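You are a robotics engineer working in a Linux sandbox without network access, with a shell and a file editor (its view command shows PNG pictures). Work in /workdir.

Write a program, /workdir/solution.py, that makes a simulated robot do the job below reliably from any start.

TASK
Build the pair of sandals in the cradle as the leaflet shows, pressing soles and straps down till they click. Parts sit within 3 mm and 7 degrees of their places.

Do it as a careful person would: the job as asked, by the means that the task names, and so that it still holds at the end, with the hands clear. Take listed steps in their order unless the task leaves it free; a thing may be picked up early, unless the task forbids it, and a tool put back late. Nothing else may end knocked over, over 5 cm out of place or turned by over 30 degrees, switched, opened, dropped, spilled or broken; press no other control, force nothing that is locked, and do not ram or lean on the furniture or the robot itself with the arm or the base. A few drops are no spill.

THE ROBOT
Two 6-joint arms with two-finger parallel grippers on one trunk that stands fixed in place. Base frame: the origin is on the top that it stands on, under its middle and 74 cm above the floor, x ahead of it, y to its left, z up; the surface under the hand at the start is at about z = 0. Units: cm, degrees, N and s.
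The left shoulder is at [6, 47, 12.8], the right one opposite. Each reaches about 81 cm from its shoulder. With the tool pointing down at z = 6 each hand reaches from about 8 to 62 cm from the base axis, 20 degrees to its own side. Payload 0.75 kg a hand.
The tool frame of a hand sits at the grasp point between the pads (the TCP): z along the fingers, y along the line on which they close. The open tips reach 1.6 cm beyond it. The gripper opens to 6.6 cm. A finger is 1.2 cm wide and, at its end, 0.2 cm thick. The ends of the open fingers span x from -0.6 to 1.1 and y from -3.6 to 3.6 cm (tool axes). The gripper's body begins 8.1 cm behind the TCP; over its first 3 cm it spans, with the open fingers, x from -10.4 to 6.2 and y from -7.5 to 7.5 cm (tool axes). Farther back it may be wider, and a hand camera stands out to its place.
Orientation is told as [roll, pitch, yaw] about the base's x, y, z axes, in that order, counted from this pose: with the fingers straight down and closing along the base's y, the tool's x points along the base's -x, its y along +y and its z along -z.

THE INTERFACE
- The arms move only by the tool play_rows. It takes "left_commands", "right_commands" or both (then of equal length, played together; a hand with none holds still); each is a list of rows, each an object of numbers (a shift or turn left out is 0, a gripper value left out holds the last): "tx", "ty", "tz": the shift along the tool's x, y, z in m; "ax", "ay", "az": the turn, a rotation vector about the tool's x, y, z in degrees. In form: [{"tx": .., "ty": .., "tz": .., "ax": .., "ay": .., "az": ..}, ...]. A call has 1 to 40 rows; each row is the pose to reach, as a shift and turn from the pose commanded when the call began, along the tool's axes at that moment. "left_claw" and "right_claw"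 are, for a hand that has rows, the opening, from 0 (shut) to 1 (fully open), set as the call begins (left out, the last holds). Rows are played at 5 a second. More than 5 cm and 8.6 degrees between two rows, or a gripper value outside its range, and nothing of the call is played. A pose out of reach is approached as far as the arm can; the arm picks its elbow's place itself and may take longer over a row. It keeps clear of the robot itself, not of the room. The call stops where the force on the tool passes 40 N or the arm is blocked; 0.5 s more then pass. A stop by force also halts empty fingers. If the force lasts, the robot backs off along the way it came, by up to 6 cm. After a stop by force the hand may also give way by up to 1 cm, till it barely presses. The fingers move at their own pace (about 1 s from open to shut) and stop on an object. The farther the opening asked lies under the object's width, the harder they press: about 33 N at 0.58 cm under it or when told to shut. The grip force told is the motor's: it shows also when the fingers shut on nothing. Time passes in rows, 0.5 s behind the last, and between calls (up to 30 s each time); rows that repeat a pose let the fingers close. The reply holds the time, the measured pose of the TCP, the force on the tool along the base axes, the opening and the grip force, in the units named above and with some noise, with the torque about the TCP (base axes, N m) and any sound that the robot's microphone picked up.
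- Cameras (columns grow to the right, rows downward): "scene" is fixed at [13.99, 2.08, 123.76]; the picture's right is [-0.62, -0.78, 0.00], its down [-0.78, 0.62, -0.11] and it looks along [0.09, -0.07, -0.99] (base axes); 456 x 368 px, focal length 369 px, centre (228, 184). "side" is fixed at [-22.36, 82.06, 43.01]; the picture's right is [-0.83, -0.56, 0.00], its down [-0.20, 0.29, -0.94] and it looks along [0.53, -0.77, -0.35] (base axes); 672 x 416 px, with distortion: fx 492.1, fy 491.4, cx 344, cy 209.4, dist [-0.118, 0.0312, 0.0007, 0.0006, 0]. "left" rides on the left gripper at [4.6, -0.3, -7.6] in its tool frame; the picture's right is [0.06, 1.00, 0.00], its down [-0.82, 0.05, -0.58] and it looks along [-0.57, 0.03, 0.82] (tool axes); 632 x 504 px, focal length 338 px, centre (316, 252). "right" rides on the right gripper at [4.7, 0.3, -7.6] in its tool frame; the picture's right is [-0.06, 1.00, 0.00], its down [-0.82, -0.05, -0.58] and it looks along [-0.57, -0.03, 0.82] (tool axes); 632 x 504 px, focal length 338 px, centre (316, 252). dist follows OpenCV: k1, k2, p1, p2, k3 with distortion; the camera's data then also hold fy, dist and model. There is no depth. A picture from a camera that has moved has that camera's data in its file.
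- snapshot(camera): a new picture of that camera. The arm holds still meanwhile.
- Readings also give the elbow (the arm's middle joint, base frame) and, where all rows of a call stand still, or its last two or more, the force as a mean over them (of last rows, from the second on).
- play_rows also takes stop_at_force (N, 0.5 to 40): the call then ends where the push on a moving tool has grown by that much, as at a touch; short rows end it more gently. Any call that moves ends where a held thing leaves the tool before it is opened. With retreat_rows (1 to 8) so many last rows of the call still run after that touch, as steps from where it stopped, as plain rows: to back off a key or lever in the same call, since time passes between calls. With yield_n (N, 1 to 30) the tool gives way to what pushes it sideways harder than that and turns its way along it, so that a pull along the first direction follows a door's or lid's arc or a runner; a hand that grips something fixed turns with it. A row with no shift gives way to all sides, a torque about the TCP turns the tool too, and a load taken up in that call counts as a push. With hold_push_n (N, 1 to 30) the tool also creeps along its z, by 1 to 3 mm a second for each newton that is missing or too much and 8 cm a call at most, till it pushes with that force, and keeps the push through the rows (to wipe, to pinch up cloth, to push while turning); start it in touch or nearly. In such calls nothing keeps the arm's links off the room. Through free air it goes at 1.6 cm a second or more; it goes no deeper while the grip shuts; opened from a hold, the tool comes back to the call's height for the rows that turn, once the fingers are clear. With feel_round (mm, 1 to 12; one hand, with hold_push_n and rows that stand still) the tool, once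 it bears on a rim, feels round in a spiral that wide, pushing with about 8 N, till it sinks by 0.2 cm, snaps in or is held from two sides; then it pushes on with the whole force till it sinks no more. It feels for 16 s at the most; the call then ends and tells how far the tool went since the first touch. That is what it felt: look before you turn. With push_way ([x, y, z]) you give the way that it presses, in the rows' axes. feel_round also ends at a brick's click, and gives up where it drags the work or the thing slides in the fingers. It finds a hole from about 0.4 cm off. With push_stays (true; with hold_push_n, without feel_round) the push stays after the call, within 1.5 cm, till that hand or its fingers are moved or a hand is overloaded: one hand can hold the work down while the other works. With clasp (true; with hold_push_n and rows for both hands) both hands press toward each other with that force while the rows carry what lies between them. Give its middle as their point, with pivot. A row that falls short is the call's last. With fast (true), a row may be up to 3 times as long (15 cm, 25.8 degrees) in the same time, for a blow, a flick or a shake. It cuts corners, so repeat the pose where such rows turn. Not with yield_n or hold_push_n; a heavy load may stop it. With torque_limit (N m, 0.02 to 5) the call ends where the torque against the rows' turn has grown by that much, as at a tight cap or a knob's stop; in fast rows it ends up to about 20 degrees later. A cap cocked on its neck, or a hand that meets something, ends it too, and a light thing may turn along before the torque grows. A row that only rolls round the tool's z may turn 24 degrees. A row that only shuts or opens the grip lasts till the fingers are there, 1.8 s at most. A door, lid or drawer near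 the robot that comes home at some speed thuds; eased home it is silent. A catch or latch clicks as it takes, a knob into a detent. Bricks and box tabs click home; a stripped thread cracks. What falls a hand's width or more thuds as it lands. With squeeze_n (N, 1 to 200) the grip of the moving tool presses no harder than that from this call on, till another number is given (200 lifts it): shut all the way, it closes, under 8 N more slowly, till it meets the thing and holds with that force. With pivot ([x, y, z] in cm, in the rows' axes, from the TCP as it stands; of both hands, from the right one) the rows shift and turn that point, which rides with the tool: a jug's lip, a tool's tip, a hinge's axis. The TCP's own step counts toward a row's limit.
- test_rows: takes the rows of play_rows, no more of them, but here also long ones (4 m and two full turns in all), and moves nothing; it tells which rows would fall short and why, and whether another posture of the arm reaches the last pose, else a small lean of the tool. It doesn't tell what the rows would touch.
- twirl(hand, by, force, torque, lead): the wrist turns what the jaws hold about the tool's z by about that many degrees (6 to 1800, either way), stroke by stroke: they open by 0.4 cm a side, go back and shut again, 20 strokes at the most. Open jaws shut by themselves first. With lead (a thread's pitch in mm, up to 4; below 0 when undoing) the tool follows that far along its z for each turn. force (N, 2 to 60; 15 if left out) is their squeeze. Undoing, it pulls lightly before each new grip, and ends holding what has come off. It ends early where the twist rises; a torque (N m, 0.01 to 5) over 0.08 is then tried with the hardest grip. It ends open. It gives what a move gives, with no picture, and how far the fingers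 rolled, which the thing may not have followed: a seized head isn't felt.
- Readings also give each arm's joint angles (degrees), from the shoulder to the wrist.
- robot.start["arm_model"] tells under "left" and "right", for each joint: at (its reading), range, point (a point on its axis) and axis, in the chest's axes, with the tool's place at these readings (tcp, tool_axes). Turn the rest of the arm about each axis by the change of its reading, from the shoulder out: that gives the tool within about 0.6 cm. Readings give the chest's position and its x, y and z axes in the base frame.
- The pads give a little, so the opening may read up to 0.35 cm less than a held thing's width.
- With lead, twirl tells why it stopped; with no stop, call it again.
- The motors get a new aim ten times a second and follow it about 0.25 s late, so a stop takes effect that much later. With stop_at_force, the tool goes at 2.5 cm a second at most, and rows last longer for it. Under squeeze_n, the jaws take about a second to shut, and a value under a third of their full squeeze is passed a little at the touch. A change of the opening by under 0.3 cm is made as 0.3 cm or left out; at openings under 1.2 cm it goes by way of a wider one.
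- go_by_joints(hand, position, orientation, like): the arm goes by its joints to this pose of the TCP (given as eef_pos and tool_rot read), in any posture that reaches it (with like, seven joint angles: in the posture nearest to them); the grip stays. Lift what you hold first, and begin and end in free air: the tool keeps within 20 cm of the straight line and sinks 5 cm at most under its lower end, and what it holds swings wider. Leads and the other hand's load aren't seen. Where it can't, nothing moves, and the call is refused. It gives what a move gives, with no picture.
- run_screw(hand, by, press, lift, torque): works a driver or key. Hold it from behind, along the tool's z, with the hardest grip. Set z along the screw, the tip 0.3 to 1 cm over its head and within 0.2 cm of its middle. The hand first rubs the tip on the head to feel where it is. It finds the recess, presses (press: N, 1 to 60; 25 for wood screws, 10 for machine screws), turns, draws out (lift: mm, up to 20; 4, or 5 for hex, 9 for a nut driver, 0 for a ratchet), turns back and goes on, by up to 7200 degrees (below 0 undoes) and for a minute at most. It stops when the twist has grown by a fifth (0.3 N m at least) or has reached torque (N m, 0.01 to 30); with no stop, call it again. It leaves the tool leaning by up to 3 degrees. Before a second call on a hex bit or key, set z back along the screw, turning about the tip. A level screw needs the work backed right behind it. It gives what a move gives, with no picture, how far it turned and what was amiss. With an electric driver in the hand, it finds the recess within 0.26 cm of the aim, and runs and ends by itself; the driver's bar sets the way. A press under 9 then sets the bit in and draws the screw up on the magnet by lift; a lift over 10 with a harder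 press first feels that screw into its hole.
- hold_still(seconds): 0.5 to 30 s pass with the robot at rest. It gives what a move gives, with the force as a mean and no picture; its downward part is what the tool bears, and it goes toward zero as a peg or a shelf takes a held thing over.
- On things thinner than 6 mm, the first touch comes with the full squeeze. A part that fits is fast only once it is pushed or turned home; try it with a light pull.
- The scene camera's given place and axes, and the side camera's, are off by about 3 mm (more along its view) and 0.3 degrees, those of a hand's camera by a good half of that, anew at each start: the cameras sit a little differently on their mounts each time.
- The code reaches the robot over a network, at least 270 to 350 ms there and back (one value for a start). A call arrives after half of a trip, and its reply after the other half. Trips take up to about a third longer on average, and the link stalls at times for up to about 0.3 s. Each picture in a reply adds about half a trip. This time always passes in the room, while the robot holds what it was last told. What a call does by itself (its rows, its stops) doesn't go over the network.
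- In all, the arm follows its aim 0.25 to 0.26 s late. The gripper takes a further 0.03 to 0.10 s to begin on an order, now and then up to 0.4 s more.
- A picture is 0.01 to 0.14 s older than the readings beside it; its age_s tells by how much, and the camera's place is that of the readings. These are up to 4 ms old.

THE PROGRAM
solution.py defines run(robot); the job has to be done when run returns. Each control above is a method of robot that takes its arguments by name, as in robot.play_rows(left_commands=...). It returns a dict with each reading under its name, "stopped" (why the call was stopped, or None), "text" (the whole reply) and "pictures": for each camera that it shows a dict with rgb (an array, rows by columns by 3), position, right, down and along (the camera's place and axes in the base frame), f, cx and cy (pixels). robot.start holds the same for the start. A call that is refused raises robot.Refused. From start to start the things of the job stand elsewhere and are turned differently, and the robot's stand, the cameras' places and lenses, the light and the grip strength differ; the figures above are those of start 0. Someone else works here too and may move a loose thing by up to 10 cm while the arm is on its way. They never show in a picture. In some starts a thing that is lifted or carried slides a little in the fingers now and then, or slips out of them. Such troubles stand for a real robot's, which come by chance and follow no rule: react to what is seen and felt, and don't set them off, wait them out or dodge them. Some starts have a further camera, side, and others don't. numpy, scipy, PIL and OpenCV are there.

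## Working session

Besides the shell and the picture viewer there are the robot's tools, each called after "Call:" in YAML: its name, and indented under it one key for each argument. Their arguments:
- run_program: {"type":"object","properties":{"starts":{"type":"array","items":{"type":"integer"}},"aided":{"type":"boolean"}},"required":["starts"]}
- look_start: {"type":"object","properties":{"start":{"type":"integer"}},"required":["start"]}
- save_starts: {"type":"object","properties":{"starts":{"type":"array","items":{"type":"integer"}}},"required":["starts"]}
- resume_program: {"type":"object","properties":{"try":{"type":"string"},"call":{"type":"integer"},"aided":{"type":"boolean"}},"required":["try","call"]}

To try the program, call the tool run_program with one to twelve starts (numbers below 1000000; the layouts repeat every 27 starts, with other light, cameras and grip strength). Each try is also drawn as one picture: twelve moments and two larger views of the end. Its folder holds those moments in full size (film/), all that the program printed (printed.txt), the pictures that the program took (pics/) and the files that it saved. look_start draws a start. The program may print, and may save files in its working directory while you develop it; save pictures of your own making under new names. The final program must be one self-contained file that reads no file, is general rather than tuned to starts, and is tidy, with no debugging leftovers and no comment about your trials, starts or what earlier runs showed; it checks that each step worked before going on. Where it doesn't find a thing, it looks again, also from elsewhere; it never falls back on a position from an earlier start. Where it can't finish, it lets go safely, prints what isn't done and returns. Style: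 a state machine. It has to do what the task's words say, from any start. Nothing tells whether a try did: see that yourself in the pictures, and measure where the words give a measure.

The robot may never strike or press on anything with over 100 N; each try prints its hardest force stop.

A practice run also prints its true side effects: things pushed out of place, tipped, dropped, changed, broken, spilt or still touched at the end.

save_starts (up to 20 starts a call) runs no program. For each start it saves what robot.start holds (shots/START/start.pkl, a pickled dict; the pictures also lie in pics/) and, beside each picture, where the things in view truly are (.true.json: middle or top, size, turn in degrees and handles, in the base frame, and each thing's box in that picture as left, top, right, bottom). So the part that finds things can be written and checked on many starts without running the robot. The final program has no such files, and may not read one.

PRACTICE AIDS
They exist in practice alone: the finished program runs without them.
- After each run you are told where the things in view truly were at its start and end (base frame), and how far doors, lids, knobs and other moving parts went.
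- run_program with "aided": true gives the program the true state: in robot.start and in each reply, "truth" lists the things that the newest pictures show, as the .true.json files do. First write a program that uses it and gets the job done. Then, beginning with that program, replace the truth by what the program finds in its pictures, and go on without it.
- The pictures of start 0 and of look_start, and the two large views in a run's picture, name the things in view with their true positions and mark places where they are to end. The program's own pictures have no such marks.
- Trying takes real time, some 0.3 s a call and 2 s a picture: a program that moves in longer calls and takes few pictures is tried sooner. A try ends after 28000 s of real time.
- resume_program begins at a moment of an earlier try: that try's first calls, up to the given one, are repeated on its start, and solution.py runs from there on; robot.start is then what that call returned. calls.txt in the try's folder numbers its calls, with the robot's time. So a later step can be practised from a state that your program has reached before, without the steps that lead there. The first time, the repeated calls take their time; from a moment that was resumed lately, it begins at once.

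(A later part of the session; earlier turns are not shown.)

Call:
run_program:
  starts: [112,113,114,115,116,117,118,119,120,121,122,123]

```text
start 112: the program ran to its end; ended at 1631 s after 817 calls; force stops 0; side effects: none; picture: runs/032_start112/film.png
truly, at the start (base frame, cm): left outsole middle [16.1, 13.2, 0.8], turned 12.0 degrees; heel cushion middle [42.2, 27.0, 0.8], turned -40.0 degrees; right outsole middle [26.7, -25.9, 0.8], turned -85.0 degrees; heel cushion middle [52.3, -40.8, 0.8], turned 145.0 degrees; left cork midsole middle [29.3, 23.7, 0.9], turned -1.0 degrees; left footbed middle [21.7, 36.3, 0.4], turned -4.0 degrees; heel strap middle [9.6, 21.6, 0.9], turned 112.0 degrees; ankle strap middle [41.1, -22.1, 0.8], turned -21.0 degrees; middle strap middle [56.9, 23.6, 0.8], turned -119.0 degrees; toe strap middle [63.7, 39.8, 0.8], turned -67.0 degrees; right cork midsole middle [27.3, -53.9, 0.9], turned 28.0 degrees; right footbed middle [30.7, -40.6, 0.4], turned 0.0 degrees; heel strap middle [66.6, -38.7, 0.9], turned -132.0 degrees; ankle strap middle [15.0, -5.9, 0.8], turned 159.0 degrees; middle strap middle [36.7, 14.6, 0.8], turned 17.0 degrees; toe strap middle [44.9, -52.4, 0.8], turned -48.0 degrees
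truly, at the end (base frame, cm): left outsole middle [32.2, 2.5, 2.0], turned 0.0 degrees; heel cushion middle [26.0, 2.6, 3.4], turned -169.0 degrees; right outsole middle [32.2, -8.5, 2.0], turned 0.0 degrees; heel cushion middle [26.0, -8.6, 3.4], turned 78.0 degrees; left cork midsole middle [32.2, 2.5, 3.0], turned 0.0 degrees; left footbed middle [32.2, 2.6, 3.9], turned 0.0 degrees; heel strap middle [26.3, 2.7, 5.1], turned 1.0 degrees; ankle strap middle [31.5, -8.7, 5.4], turned 180.0 degrees; middle strap middle [34.4, 2.7, 4.9], turned 180.0 degrees; toe strap middle [37.3, 2.4, 4.5], turned -180.0 degrees; right cork midsole middle [32.2, -8.5, 3.0], turned 0.0 degrees; right footbed middle [32.2, -8.5, 3.9], turned 0.0 degrees; heel strap middle [26.3, -8.6, 5.1], turned -1.0 degrees; ankle strap middle [31.5, 2.8, 5.4], turned -180.0 degrees; middle strap middle [34.4, -8.7, 4.9], turned 180.0 degrees; toe strap middle [37.3, -8.4, 4.5], turned -180.0 degrees
Both sandals are built.
Slides in the fingers: 0. Troubles: the middle strap isn't where it was.

start 113: the program ran to its end; ended at 1536 s after 808 calls; force stops 0; side effects: none; picture: runs/032_start113/film.png
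truly, at the start (base frame, cm): left outsole middle [24.1, 13.3, 0.8], turned 19.0 degrees; heel cushion middle [57.2, 21.0, 0.8], turned -31.0 degrees; right outsole middle [27.7, -27.4, 0.8], turned -25.0 degrees; heel cushion middle [59.5, -38.6, 0.8], turned -60.0 degrees; left cork midsole middle [29.7, 25.0, 0.9], turned -2.0 degrees; left footbed middle [27.1, 38.7, 0.4], turned -28.0 degrees; heel strap middle [59.7, 48.2, 0.9], turned -112.0 degrees; ankle strap middle [31.6, 44.2, 0.8], turned 39.0 degrees; middle strap middle [46.8, -8.6, 0.8], turned -143.0 degrees; toe strap middle [60.3, 30.0, 0.8], turned 153.0 degrees; right cork midsole middle [30.2, -55.0, 0.9], turned 90.0 degrees; right footbed middle [31.5, -39.6, 0.4], turned 1.0 degrees; heel strap middle [46.1, -31.7, 1.6], turned 159.0 degrees; ankle strap middle [46.9, 2.3, 0.8], turned 59.0 degrees; middle strap middle [44.3, -53.7, 0.8], turned 63.0 degrees; toe strap middle [23.3, -41.1, 1.2], turned -116.0 degrees
truly, at the end (base frame, cm): left outsole middle [32.3, 2.6, 2.0], turned 0.0 degrees; heel cushion middle [26.0, 2.6, 3.4], turned 1.0 degrees; right outsole middle [32.2, -8.6, 2.0], turned 0.0 degrees; heel cushion middle [26.0, -8.7, 3.4], turned -101.0 degrees; left cork midsole middle [32.3, 2.6, 3.0], turned 0.0 degrees; left footbed middle [32.3, 2.6, 3.9], turned 0.0 degrees; heel strap middle [26.4, 2.7, 5.1], turned -1.0 degrees; ankle strap middle [31.6, 2.8, 5.4], turned 179.0 degrees; middle strap middle [34.5, 2.7, 4.9], turned 180.0 degrees; toe strap middle [37.4, 2.4, 4.5], turned -180.0 degrees; right cork midsole middle [32.2, -8.6, 3.0], turned 0.0 degrees; right footbed middle [32.2, -8.6, 3.9], turned 1.0 degrees; heel strap middle [26.4, -8.8, 5.1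], turned 1.0 degrees; ankle strap middle [31.5, -8.8, 5.4], turned -180.0 degrees; middle strap middle [34.5, -8.8, 4.9], turned -180.0 degrees; toe strap middle [37.4, -8.5, 4.5], turned -179.0 degrees
Both sandals are built.
Slides in the fingers: 0. Troubles: none.

start 114: the program ran to its end; ended at 1352 s after 695 calls; force stops 0; side effects: none; picture: runs/032_start114/film.png
truly, at the start (base frame, cm): left outsole middle [25.7, 15.2, 0.8], turned -176.0 degrees; heel cushion middle [29.3, 42.1, 0.8], turned 90.0 degrees; right outsole middle [31.2, -20.2, 0.8], turned -12.0 degrees; heel cushion middle [34.5, -56.9, 0.8], turned -147.0 degrees; left cork midsole middle [25.1, 24.6, 0.9], turned -1.0 degrees; left footbed middle [28.0, 34.9, 0.4], turned -5.0 degrees; heel strap middle [41.1, 42.4, 0.9], turned 178.0 degrees; ankle strap middle [48.4, 50.0, 0.8], turned -52.0 degrees; middle strap middle [62.3, 21.9, 0.8], turned -164.0 degrees; toe strap middle [11.5, 30.0, 0.8], turned 86.0 degrees; right cork midsole middle [30.7, -30.7, 0.9], turned 0.0 degrees; right footbed middle [30.7, -40.6, 0.4], turned 0.0 degrees; heel strap middle [60.3, -41.5, 0.9], turned -83.0 degrees; ankle strap middle [29.8, -49.3, 0.8], turned -104.0 degrees; middle strap middle [63.0, -34.8, 0.8], turned -125.0 degrees; toe strap middle [21.2, -38.4, 1.2], turned 154.0 degrees
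truly, at the end (base frame, cm): left outsole middle [32.1, 2.6, 2.0], turned 0.0 degrees; heel cushion middle [25.9, 2.6, 3.4], turned -32.0 degrees; right outsole middle [32.2, -8.5, 2.0], turned 0.0 degrees; heel cushion middle [26.0, -8.6, 3.4], turned 174.0 degrees; left cork midsole middle [32.1, 2.6, 3.0], turned 0.0 degrees; left footbed middle [32.1, 2.6, 3.9], turned 0.0 degrees; heel strap middle [26.3, 2.7, 5.1], turned 1.0 degrees; ankle strap middle [31.4, 2.8, 5.4], turned 180.0 degrees; middle strap middle [34.4, 2.8, 4.9], turned 179.0 degrees; toe strap middle [37.3, 2.5, 4.5], turned -180.0 degrees; right cork midsole middle [32.2, -8.5, 3.0], turned 0.0 degrees; right footbed middle [32.2, -8.5, 3.9], turned 0.0 degrees; heel strap middle [26.4, -8.7, 5.1], turned 0.0 degrees; ankle strap middle [31.5, -8.7, 5.4], turned -180.0 degrees; middle strap middle [34.5, -8.7, 4.9], turned -180.0 degrees; toe strap middle [37.4, -8.4, 4.5], turned -180.0 degrees
Both sandals are built.
Slides in the fingers: 0. Troubles: the middle strap isn't where it was.

start 115: the program ran to its end; ended at 1361 s after 712 calls; force stops 0; side effects: none; picture: runs/032_start115/film.png
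truly, at the start (base frame, cm): left outsole middle [20.4, 12.4, 0.8], turned 163.0 degrees; heel cushion middle [54.1, 34.2, 0.8], turned -36.0 degrees; right outsole middle [33.4, -21.6, 0.8], turned -4.0 degrees; heel cushion middle [53.4, -38.5, 0.8], turned 160.0 degrees; left cork midsole middle [29.0, 24.7, 0.9], turned -4.0 degrees; left footbed middle [29.8, 34.5, 0.4], turned 0.0 degrees; heel strap middle [58.8, 39.4, 0.9], turned 84.0 degrees; ankle strap middle [47.8, -0.4, 0.8], turned -98.0 degrees; middle strap middle [40.5, 34.9, 1.2], turned -2.0 degrees; toe strap middle [32.4, 46.4, 0.8], turned -144.0 degrees; right cork midsole middle [10.6, -29.3, 0.9], turned 6.0 degrees; right footbed middle [34.5, -38.0, 0.4], turned -10.0 degrees; heel strap middle [32.7, -52.6, 0.9], turned 119.0 degrees; ankle strap middle [47.6, -12.7, 0.8], turned -12.0 degrees; middle strap middle [42.2, -47.2, 0.8], turned -37.0 degrees; toe strap middle [28.2, -35.1, 1.2], turned 134.0 degrees
truly, at the end (base frame, cm): left outsole middle [32.3, 2.6, 2.0], turned 0.0 degrees; heel cushion middle [26.0, 2.6, 3.4], turned -169.0 degrees; right outsole middle [32.3, -8.6, 2.0], turned 0.0 degrees; heel cushion middle [26.0, -8.6, 3.4], turned -3.0 degrees; left cork midsole middle [32.3, 2.6, 3.0], turned 0.0 degrees; left footbed middle [32.3, 2.6, 3.9], turned 0.0 degrees; heel strap middle [26.4, 2.7, 5.1], turned 0.0 degrees; ankle strap middle [31.6, 2.8, 5.4], turned 180.0 degrees; middle strap middle [34.5, 2.7, 4.9], turned 180.0 degrees; toe strap middle [37.4, 2.4, 4.5], turned 180.0 degrees; right cork midsole middle [32.3, -8.6, 3.0], turned 0.0 degrees; right footbed middle [32.3, -8.6, 3.9], turned 0.0 degrees; heel strap middle [26.4, -8.7, 5.1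], turned -1.0 degrees; ankle strap middle [31.6, -8.8, 5.4], turned -180.0 degrees; middle strap middle [34.5, -8.8, 4.9], turned -180.0 degrees; toe strap middle [37.4, -8.5, 4.5], turned 180.0 degrees
Both sandals are built.
Slides in the fingers: 0. Troubles: none.

start 116: the program ran to its end; ended at 1432 s after 718 calls; force stops 0; side effects: none; picture: runs/032_start116/film.png
truly, at the start (base frame, cm): left outsole middle [26.8, 20.4, 0.8], turned -4.0 degrees; heel cushion middle [12.1, 3.4, 0.8], turned -65.0 degrees; right outsole middle [16.8, -15.6, 0.8], turned 2.0 degrees; heel cushion middle [47.1, -43.3, 0.8], turned 20.0 degrees; left cork midsole middle [28.8, 30.5, 0.9], turned 2.0 degrees; left footbed middle [25.7, 39.6, 0.4], turned 0.0 degrees; heel strap middle [34.5, 43.7, 0.9], turned -125.0 degrees; ankle strap middle [24.1, 49.9, 0.8], turned 158.0 degrees; middle strap middle [8.4, 22.4, 0.8], turned 70.0 degrees; toe strap middle [42.1, 47.0, 2.0], turned 69.0 degrees; right cork midsole middle [24.5, -25.4, 0.9], turned -1.0 degrees; right footbed middle [25.7, -35.6, 0.4], turned 0.0 degrees; heel strap middle [20.9, -52.6, 0.9], turned -50.0 degrees; ankle strap middle [34.9, -34.0, 1.3], turned 27.0 degrees; middle strap middle [25.8, -34.1, 1.5], turned 47.0 degrees; toe strap middle [24.7, -42.3, 0.8], turned -20.0 degrees
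truly, at the end (base frame, cm): left outsole middle [27.2, 7.6, 2.0], turned 0.0 degrees; heel cushion middle [21.0, 7.7, 3.4], turned -79.0 degrees; right outsole middle [27.3, -3.5, 2.0], turned 0.0 degrees; heel cushion middle [21.0, -3.7, 3.4], turned -17.0 degrees; left cork midsole middle [27.2, 7.6, 3.0], turned 0.0 degrees; left footbed middle [27.2, 7.6, 3.9], turned 0.0 degrees; heel strap middle [21.4, 7.7, 5.1], turned 0.0 degrees; ankle strap middle [26.5, 7.8, 5.4], turned 180.0 degrees; middle strap middle [29.5, 7.8, 4.9], turned 179.0 degrees; toe strap middle [32.4, 7.5, 4.5], turned -180.0 degrees; right cork midsole middle [27.3, -3.5, 3.0], turned 1.0 degrees; right footbed middle [27.3, -3.6, 3.9], turned 1.0 degrees; heel strap middle [21.4, -3.7, 5.1], turned 1.0 degrees; ankle strap middle [26.6, -3.8, 5.4], turned -180.0 degrees; middle strap middle [29.5, -3.7, 4.9], turned -179.0 degrees; toe strap middle [32.4, -3.4, 4.5], turned -179.0 degrees
Both sandals are built.
Slides in the fingers: 1. Troubles: the footbed isn't where it was.

start 117: the program ran to its end; ended at 1321 s after 653 calls; force stops 0; side effects: none; picture: runs/032_start117/film.png
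truly, at the start (base frame, cm): left outsole middle [33.9, 15.4, 0.8], turned -4.0 degrees; heel cushion middle [51.8, 24.5, 0.8], turned 150.0 degrees; right outsole middle [33.3, -19.8, 0.8], turned 1.0 degrees; heel cushion middle [20.9, -52.5, 0.8], turned 177.0 degrees; left cork midsole middle [30.9, 24.9, 0.9], turned -2.0 degrees; left footbed middle [25.6, 35.9, 0.4], turned 12.0 degrees; heel strap middle [38.7, 36.5, 0.9], turned -96.0 degrees; ankle strap middle [47.7, -1.2, 0.8], turned 41.0 degrees; middle strap middle [50.7, 45.6, 0.8], turned -65.0 degrees; toe strap middle [33.7, 48.0, 0.8], turned -160.0 degrees; right cork midsole middle [30.2, -29.7, 0.9], turned -5.0 degrees; right footbed middle [28.8, -41.8, 0.4], turned -8.0 degrees; heel strap middle [13.3, -31.6, 0.9], turned -119.0 degrees; ankle strap middle [48.2, -10.4, 0.8], turned -102.0 degrees; middle strap middle [34.2, -39.4, 1.3], turned 82.0 degrees; toe strap middle [59.1, -28.9, 0.8], turned -7.0 degrees
truly, at the end (base frame, cm): left outsole middle [32.3, 2.6, 2.0], turned 0.0 degrees; heel cushion middle [26.0, 2.7, 3.4], turned 105.0 degrees; right outsole middle [32.2, -8.5, 2.0], turned 0.0 degrees; heel cushion middle [26.0, -8.5, 3.4], turned 139.0 degrees; left cork midsole middle [32.3, 2.6, 3.0], turned 0.0 degrees; left footbed middle [32.3, 2.6, 3.9], turned 0.0 degrees; heel strap middle [26.4, 2.7, 5.1], turned 0.0 degrees; ankle strap middle [31.6, 2.8, 5.4], turned 180.0 degrees; middle strap middle [34.5, 2.8, 4.9], turned 179.0 degrees; toe strap middle [37.4, 2.5, 4.5], turned 180.0 degrees; right cork midsole middle [32.2, -8.5, 3.0], turned 0.0 degrees; right footbed middle [32.2, -8.5, 3.9], turned 0.0 degrees; heel strap middle [26.4, -8.6, 5.1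], turned 0.0 degrees; ankle strap middle [31.6, -8.7, 5.4], turned 180.0 degrees; middle strap middle [34.5, -8.7, 4.9], turned -180.0 degrees; toe strap middle [37.4, -8.4, 4.5], turned 180.0 degrees
Both sandals are built.
Slides in the fingers: 0. Troubles: the cork midsole isn't where it was.

start 118: the program ran to its end; ended at 1643 s after 854 calls; force stops 0; side effects: none; picture: runs/032_start118/film.png
truly, at the start (base frame, cm): left outsole middle [28.5, 13.9, 0.8], turned 5.0 degrees; heel cushion middle [11.3, 36.1, 0.8], turned 164.0 degrees; right outsole middle [29.0, -20.1, 0.8], turned -4.0 degrees; heel cushion middle [56.2, -44.0, 0.8], turned -105.0 degrees; left cork midsole middle [26.8, 25.1, 0.9], turned -4.0 degrees; left footbed middle [25.5, 34.8, 0.4], turned 5.0 degrees; heel strap middle [38.8, 34.6, 0.9], turned 75.0 degrees; ankle strap middle [42.4, 16.6, 0.8], turned 6.0 degrees; middle strap middle [37.7, 44.9, 0.8], turned 77.0 degrees; toe strap middle [61.1, 36.8, 0.8], turned -7.0 degrees; right cork midsole middle [27.0, -31.0, 0.9], turned -7.0 degrees; right footbed middle [24.7, -43.2, 0.4], turned 10.0 degrees; heel strap middle [57.0, -26.6, 0.9], turned -51.0 degrees; ankle strap middle [14.2, -1.4, 0.8], turned -142.0 degrees; middle strap middle [46.0, 3.1, 0.8], turned 82.0 degrees; toe strap middle [33.9, -54.7, 0.8], turned 166.0 degrees
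truly, at the end (base frame, cm): left outsole middle [32.2, 2.6, 2.0], turned 0.0 degrees; heel cushion middle [25.9, 2.6, 3.4], turned -126.0 degrees; right outsole middle [32.2, -8.6, 2.0], turned 0.0 degrees; heel cushion middle [26.0, -8.6, 3.4], turned 78.0 degrees; left cork midsole middle [32.2, 2.6, 3.0], turned 0.0 degrees; left footbed middle [32.2, 2.6, 3.9], turned 0.0 degrees; heel strap middle [26.3, 2.7, 5.1], turned 0.0 degrees; ankle strap middle [31.5, 2.8, 5.4], turned 180.0 degrees; middle strap middle [34.4, 2.8, 4.9], turned 180.0 degrees; toe strap middle [37.3, 2.5, 4.5], turned 180.0 degrees; right cork midsole middle [32.2, -8.6, 3.0], turned 0.0 degrees; right footbed middle [32.2, -8.6, 3.9], turned 0.0 degrees; heel strap middle [26.3, -8.7, 5.1], turned 0.0 degrees; ankle strap middle [31.5, -8.8, 5.4], turned 180.0 degrees; middle strap middle [34.4, -8.8, 4.9], turned 180.0 degrees; toe strap middle [37.3, -8.5, 4.5], turned 180.0 degrees
Both sandals are built.
Slides in the fingers: 2. Troubles: the footbed isn't where it was; the middle strap isn't where it was.

start 119: the program ran to its end; ended at 1528 s after 776 calls; force stops 0; side effects: none; picture: runs/032_start119/film.png
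truly, at the start (base frame, cm): left outsole middle [17.6, 12.5, 0.8], turned 1.0 degrees; heel cushion middle [19.7, 23.3, 0.8], turned 52.0 degrees; right outsole middle [33.8, -24.1, 0.8], turned 162.0 degrees; heel cushion middle [47.2, -54.2, 0.8], turned -131.0 degrees; left cork midsole middle [33.4, 23.1, 0.9], turned -1.0 degrees; left footbed middle [23.7, 37.4, 0.4], turned -20.0 degrees; heel strap middle [29.9, 49.7, 0.9], turned 17.0 degrees; ankle strap middle [46.8, 0.8, 0.8], turned -102.0 degrees; middle strap middle [24.6, 35.8, 1.5], turned -172.0 degrees; toe strap middle [42.9, 47.8, 0.8], turned -27.0 degrees; right cork midsole middle [37.2, -54.4, 0.9], turned -103.0 degrees; right footbed middle [24.4, -39.1, 0.4], turned -6.0 degrees; heel strap middle [23.3, -56.3, 0.9], turned 107.0 degrees; ankle strap middle [10.2, -28.5, 0.8], turned 69.0 degrees; middle strap middle [59.7, -43.7, 0.8], turned 70.0 degrees; toe strap middle [58.4, -30.1, 0.8], turned 163.0 degrees
truly, at the end (base frame, cm): left outsole middle [32.2, 2.6, 2.0], turned 0.0 degrees; heel cushion middle [26.0, 2.6, 3.4], turned -85.0 degrees; right outsole middle [32.2, -8.5, 2.0], turned -1.0 degrees; heel cushion middle [26.0, -8.5, 3.4], turned -149.0 degrees; left cork midsole middle [32.2, 2.6, 3.0], turned 0.0 degrees; left footbed middle [32.2, 2.6, 3.9], turned -1.0 degrees; heel strap middle [26.4, 2.7, 5.1], turned 0.0 degrees; ankle strap middle [31.6, 2.8, 5.4], turned 180.0 degrees; middle strap middle [34.5, 2.8, 4.9], turned 180.0 degrees; toe strap middle [37.4, 2.5, 4.5], turned 179.0 degrees; right cork midsole middle [32.2, -8.5, 3.0], turned -1.0 degrees; right footbed middle [32.2, -8.5, 3.9], turned -1.0 degrees; heel strap middle [26.4, -8.6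, 5.1], turned -1.0 degrees; ankle strap middle [31.6, -8.7, 5.4], turned 178.0 degrees; middle strap middle [34.5, -8.7, 4.9], turned 179.0 degrees; toe strap middle [37.4, -8.5, 4.5], turned 180.0 degrees
Both sandals are built.
Slides in the fingers: 0. Troubles: none.

start 120: the program ran to its end; ended at 1412 s after 724 calls; force stops 0; side effects: none; picture: runs/032_start120/film.png
truly, at the start (base frame, cm): left outsole middle [28.1, 8.1, 0.8], turned 0.0 degrees; heel cushion middle [59.3, 18.3, 0.8], turned -163.0 degrees; right outsole middle [31.2, -26.0, 0.8], turned 5.0 degrees; heel cushion middle [42.4, -33.9, 0.8], turned 29.0 degrees; left cork midsole middle [32.5, 19.6, 0.9], turned 11.0 degrees; left footbed middle [33.1, 30.8, 0.4], turned 5.0 degrees; heel strap middle [47.2, 2.8, 1.0], turned -6.0 degrees; ankle strap middle [16.5, -6.6, 0.8], turned -162.0 degrees; middle strap middle [41.4, 33.6, 1.1], turned 24.0 degrees; toe strap middle [47.0, 26.7, 2.0], turned 91.0 degrees; right cork midsole middle [30.7, -35.7, 0.9], turned 0.0 degrees; right footbed middle [26.2, -47.5, 0.4], turned -22.0 degrees; heel strap middle [37.8, -58.2, 0.9], turned -37.0 degrees; ankle strap middle [51.5, -12.3, 0.8], turned 134.0 degrees; middle strap middle [41.6, -47.4, 0.8], turned -64.0 degrees; toe strap middle [55.9, -45.7, 0.8], turned -19.0 degrees
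truly, at the end (base frame, cm): left outsole middle [32.2, -2.5, 2.0], turned 0.0 degrees; heel cushion middle [25.9, -2.4, 3.4], turned 124.0 degrees; right outsole middle [32.2, -13.5, 2.0], turned 0.0 degrees; heel cushion middle [26.0, -13.5, 3.4], turned -64.0 degrees; left cork midsole middle [32.2, -2.5, 3.0], turned 0.0 degrees; left footbed middle [32.2, -2.5, 3.9], turned 1.0 degrees; heel strap middle [26.3, -2.4, 5.1], turned 0.0 degrees; ankle strap middle [31.5, -2.3, 5.4], turned -179.0 degrees; middle strap middle [34.4, -2.3, 4.9], turned 180.0 degrees; toe strap middle [37.3, -2.6, 4.5], turned -180.0 degrees; right cork midsole middle [32.2, -13.5, 3.0], turned -1.0 degrees; right footbed middle [32.2, -13.5, 3.9], turned 0.0 degrees; heel strap middle [26.4, -13.6, 5.1], turned -1.0 degrees; ankle strap middle [31.5, -13.7, 5.4], turned 180.0 degrees; middle strap middle [34.5, -13.7, 4.9], turned -180.0 degrees; toe strap middle [37.4, -13.5, 4.5], turned -180.0 degrees
Both sandals are built.
Slides in the fingers: 0. Troubles: the middle strap isn't where it was.

start 121: the program ran to its end; ended at 1491 s after 770 calls; force stops 0; side effects: none; picture: runs/032_start121/film.png
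truly, at the start (base frame, cm): left outsole middle [30.0, 14.8, 0.8], turned 0.0 degrees; heel cushion middle [56.3, 35.9, 0.8], turned -63.0 degrees; right outsole middle [30.8, -19.5, 0.8], turned 1.0 degrees; heel cushion middle [58.1, -46.4, 0.8], turned 67.0 degrees; left cork midsole middle [28.9, 24.9, 0.9], turned 10.0 degrees; left footbed middle [32.3, 35.6, 0.4], turned -7.0 degrees; heel strap middle [31.5, 47.7, 0.9], turned -12.0 degrees; ankle strap middle [62.0, 24.0, 0.8], turned -109.0 degrees; middle strap middle [39.7, 38.0, 1.2], turned 76.0 degrees; toe strap middle [27.6, 37.0, 1.5], turned 96.0 degrees; right cork midsole middle [29.4, -30.3, 0.9], turned 2.0 degrees; right footbed middle [31.8, -42.5, 0.4], turned -22.0 degrees; heel strap middle [31.1, -44.9, 1.2], turned -97.0 degrees; ankle strap middle [62.1, -32.6, 0.8], turned 93.0 degrees; middle strap middle [9.3, -28.6, 0.8], turned -9.0 degrees; toe strap middle [42.1, -30.1, 0.8], turned 42.0 degrees
truly, at the end (base frame, cm): left outsole middle [32.2, 2.6, 2.0], turned 0.0 degrees; heel cushion middle [25.9, 2.7, 3.4], turned -75.0 degrees; right outsole middle [32.2, -8.5, 2.0], turned 0.0 degrees; heel cushion middle [26.0, -8.6, 3.4], turned -59.0 degrees; left cork midsole middle [32.2, 2.6, 3.0], turned 0.0 degrees; left footbed middle [32.2, 2.6, 3.9], turned 0.0 degrees; heel strap middle [26.3, 2.7, 5.1], turned 0.0 degrees; ankle strap middle [31.5, 2.8, 5.4], turned 179.0 degrees; middle strap middle [34.4, 2.8, 4.9], turned 180.0 degrees; toe strap middle [37.4, 2.5, 4.5], turned -180.0 degrees; right cork midsole middle [32.2, -8.5, 3.0], turned 0.0 degrees; right footbed middle [32.2, -8.5, 3.9], turned 0.0 degrees; heel strap middle [26.4, -8.6, 5.1], turned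 0.0 degrees; ankle strap middle [31.5, -8.7, 5.4], turned -180.0 degrees; middle strap middle [34.5, -8.7, 4.9], turned 180.0 degrees; toe strap middle [37.4, -8.4, 4.5], turned -180.0 degrees
Both sandals are built.
Slides in the fingers: 2. Troubles: none.

start 122: the program ran to its end; ended at 1461 s after 736 calls; force stops 0; side effects: none; picture: runs/032_start122/film.png
truly, at the start (base frame, cm): left outsole middle [28.7, 14.5, 0.8], turned 7.0 degrees; heel cushion middle [56.7, 36.1, 0.8], turned -41.0 degrees; right outsole middle [23.4, -20.5, 0.8], turned -7.0 degrees; heel cushion middle [25.5, -57.1, 0.8], turned -48.0 degrees; left cork midsole middle [33.0, 24.7, 0.9], turned 6.0 degrees; left footbed middle [30.7, 34.6, 0.4], turned 0.0 degrees; heel strap middle [38.1, 45.0, 0.9], turned -130.0 degrees; ankle strap middle [46.9, 3.3, 0.8], turned 125.0 degrees; middle strap middle [15.0, 33.2, 0.8], turned -72.0 degrees; toe strap middle [25.1, 48.9, 0.8], turned -53.0 degrees; right cork midsole middle [29.8, -30.1, 0.9], turned -1.0 degrees; right footbed middle [25.9, -45.1, 0.4], turned 5.0 degrees; heel strap middle [31.7, -42.4, 1.2], turned -110.0 degrees; ankle strap middle [39.9, -19.7, 0.8], turned -163.0 degrees; middle strap middle [41.7, -50.6, 0.8], turned -70.0 degrees; toe strap middle [60.9, -45.9, 0.8], turned 59.0 degrees
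truly, at the end (base frame, cm): left outsole middle [32.2, 2.6, 2.0], turned 0.0 degrees; heel cushion middle [25.9, 2.7, 3.4], turned 174.0 degrees; right outsole middle [32.2, -8.5, 2.0], turned 0.0 degrees; heel cushion middle [25.9, -8.6, 3.4], turned -55.0 degrees; left cork midsole middle [32.2, 2.6, 3.0], turned 0.0 degrees; left footbed middle [32.2, 2.6, 3.9], turned 0.0 degrees; heel strap middle [26.3, 2.7, 5.1], turned 0.0 degrees; ankle strap middle [31.5, 2.8, 5.4], turned 180.0 degrees; middle strap middle [34.4, 2.7, 4.9], turned 180.0 degrees; toe strap middle [37.4, 2.4, 4.5], turned 180.0 degrees; right cork midsole middle [32.2, -8.5, 3.0], turned 0.0 degrees; right footbed middle [32.2, -8.5, 3.9], turned 0.0 degrees; heel strap middle [26.3, -8.6, 5.1], turned 0.0 degrees; ankle strap middle [31.5, -8.7, 5.4], turned -180.0 degrees; middle strap middle [34.4, -8.7, 4.9], turned 180.0 degrees; toe strap middle [37.3, -8.4, 4.5], turned -179.0 degrees
Both sandals are built.
Slides in the fingers: 0. Troubles: the outsole isn't where it was.

start 123: the program ran to its end; ended at 1632 s after 830 calls; force stops 0; side effects: none; picture: runs/032_start123/film.png
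truly, at the start (base frame, cm): left outsole middle [30.7, 14.7, 0.8], turned 0.0 degrees; heel cushion middle [62.3, 18.8, 0.8], turned -146.0 degrees; right outsole middle [28.9, -20.8, 0.8], turned 3.0 degrees; heel cushion middle [59.7, -40.1, 0.8], turned -123.0 degrees; left cork midsole middle [24.1, 23.8, 0.9], turned 177.0 degrees; left footbed middle [25.6, 38.3, 0.4], turned 2.0 degrees; heel strap middle [33.4, 45.3, 0.9], turned 96.0 degrees; ankle strap middle [59.6, 42.3, 0.8], turned 60.0 degrees; middle strap middle [43.0, 16.4, 0.8], turned -1.0 degrees; toe strap middle [49.3, 46.7, 0.8], turned -42.0 degrees; right cork midsole middle [30.2, -31.1, 0.9], turned -5.0 degrees; right footbed middle [27.0, -42.0, 0.4], turned 0.0 degrees; heel strap middle [26.3, -54.0, 0.9], turned 61.0 degrees; ankle strap middle [21.8, -12.9, 2.9], turned 32.0 degrees; middle strap middle [52.5, -41.0, 0.8], turned 65.0 degrees; toe strap middle [35.4, -45.9, 1.2], turned -52.0 degrees
truly, at the end (base frame, cm): left outsole middle [32.2, 2.6, 2.0], turned 0.0 degrees; heel cushion middle [25.9, 2.6, 3.4], turned -155.0 degrees; right outsole middle [32.3, -8.6, 2.0], turned 0.0 degrees; heel cushion middle [26.0, -8.6, 3.4], turned -148.0 degrees; left cork midsole middle [32.2, 2.6, 3.0], turned 0.0 degrees; left footbed middle [32.2, 2.6, 3.9], turned 0.0 degrees; heel strap middle [26.3, 2.7, 5.1], turned 1.0 degrees; ankle strap middle [31.5, 2.8, 5.4], turned 179.0 degrees; middle strap middle [34.4, 2.8, 4.9], turned 180.0 degrees; toe strap middle [37.3, 2.5, 4.5], turned 179.0 degrees; right cork midsole middle [32.3, -8.6, 3.0], turned 0.0 degrees; right footbed middle [32.3, -8.6, 3.9], turned 0.0 degrees; heel strap middle [26.4, -8.8, 5.1],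 turned 0.0 degrees; ankle strap middle [31.6, -8.8, 5.4], turned -179.0 degrees; middle strap middle [34.5, -8.7, 4.9], turned -180.0 degrees; toe strap middle [37.4, -8.4, 4.5], turned -180.0 degrees
Both sandals are built.
Slides in the fingers: 0. Troubles: the toe strap isn't where it was.
```

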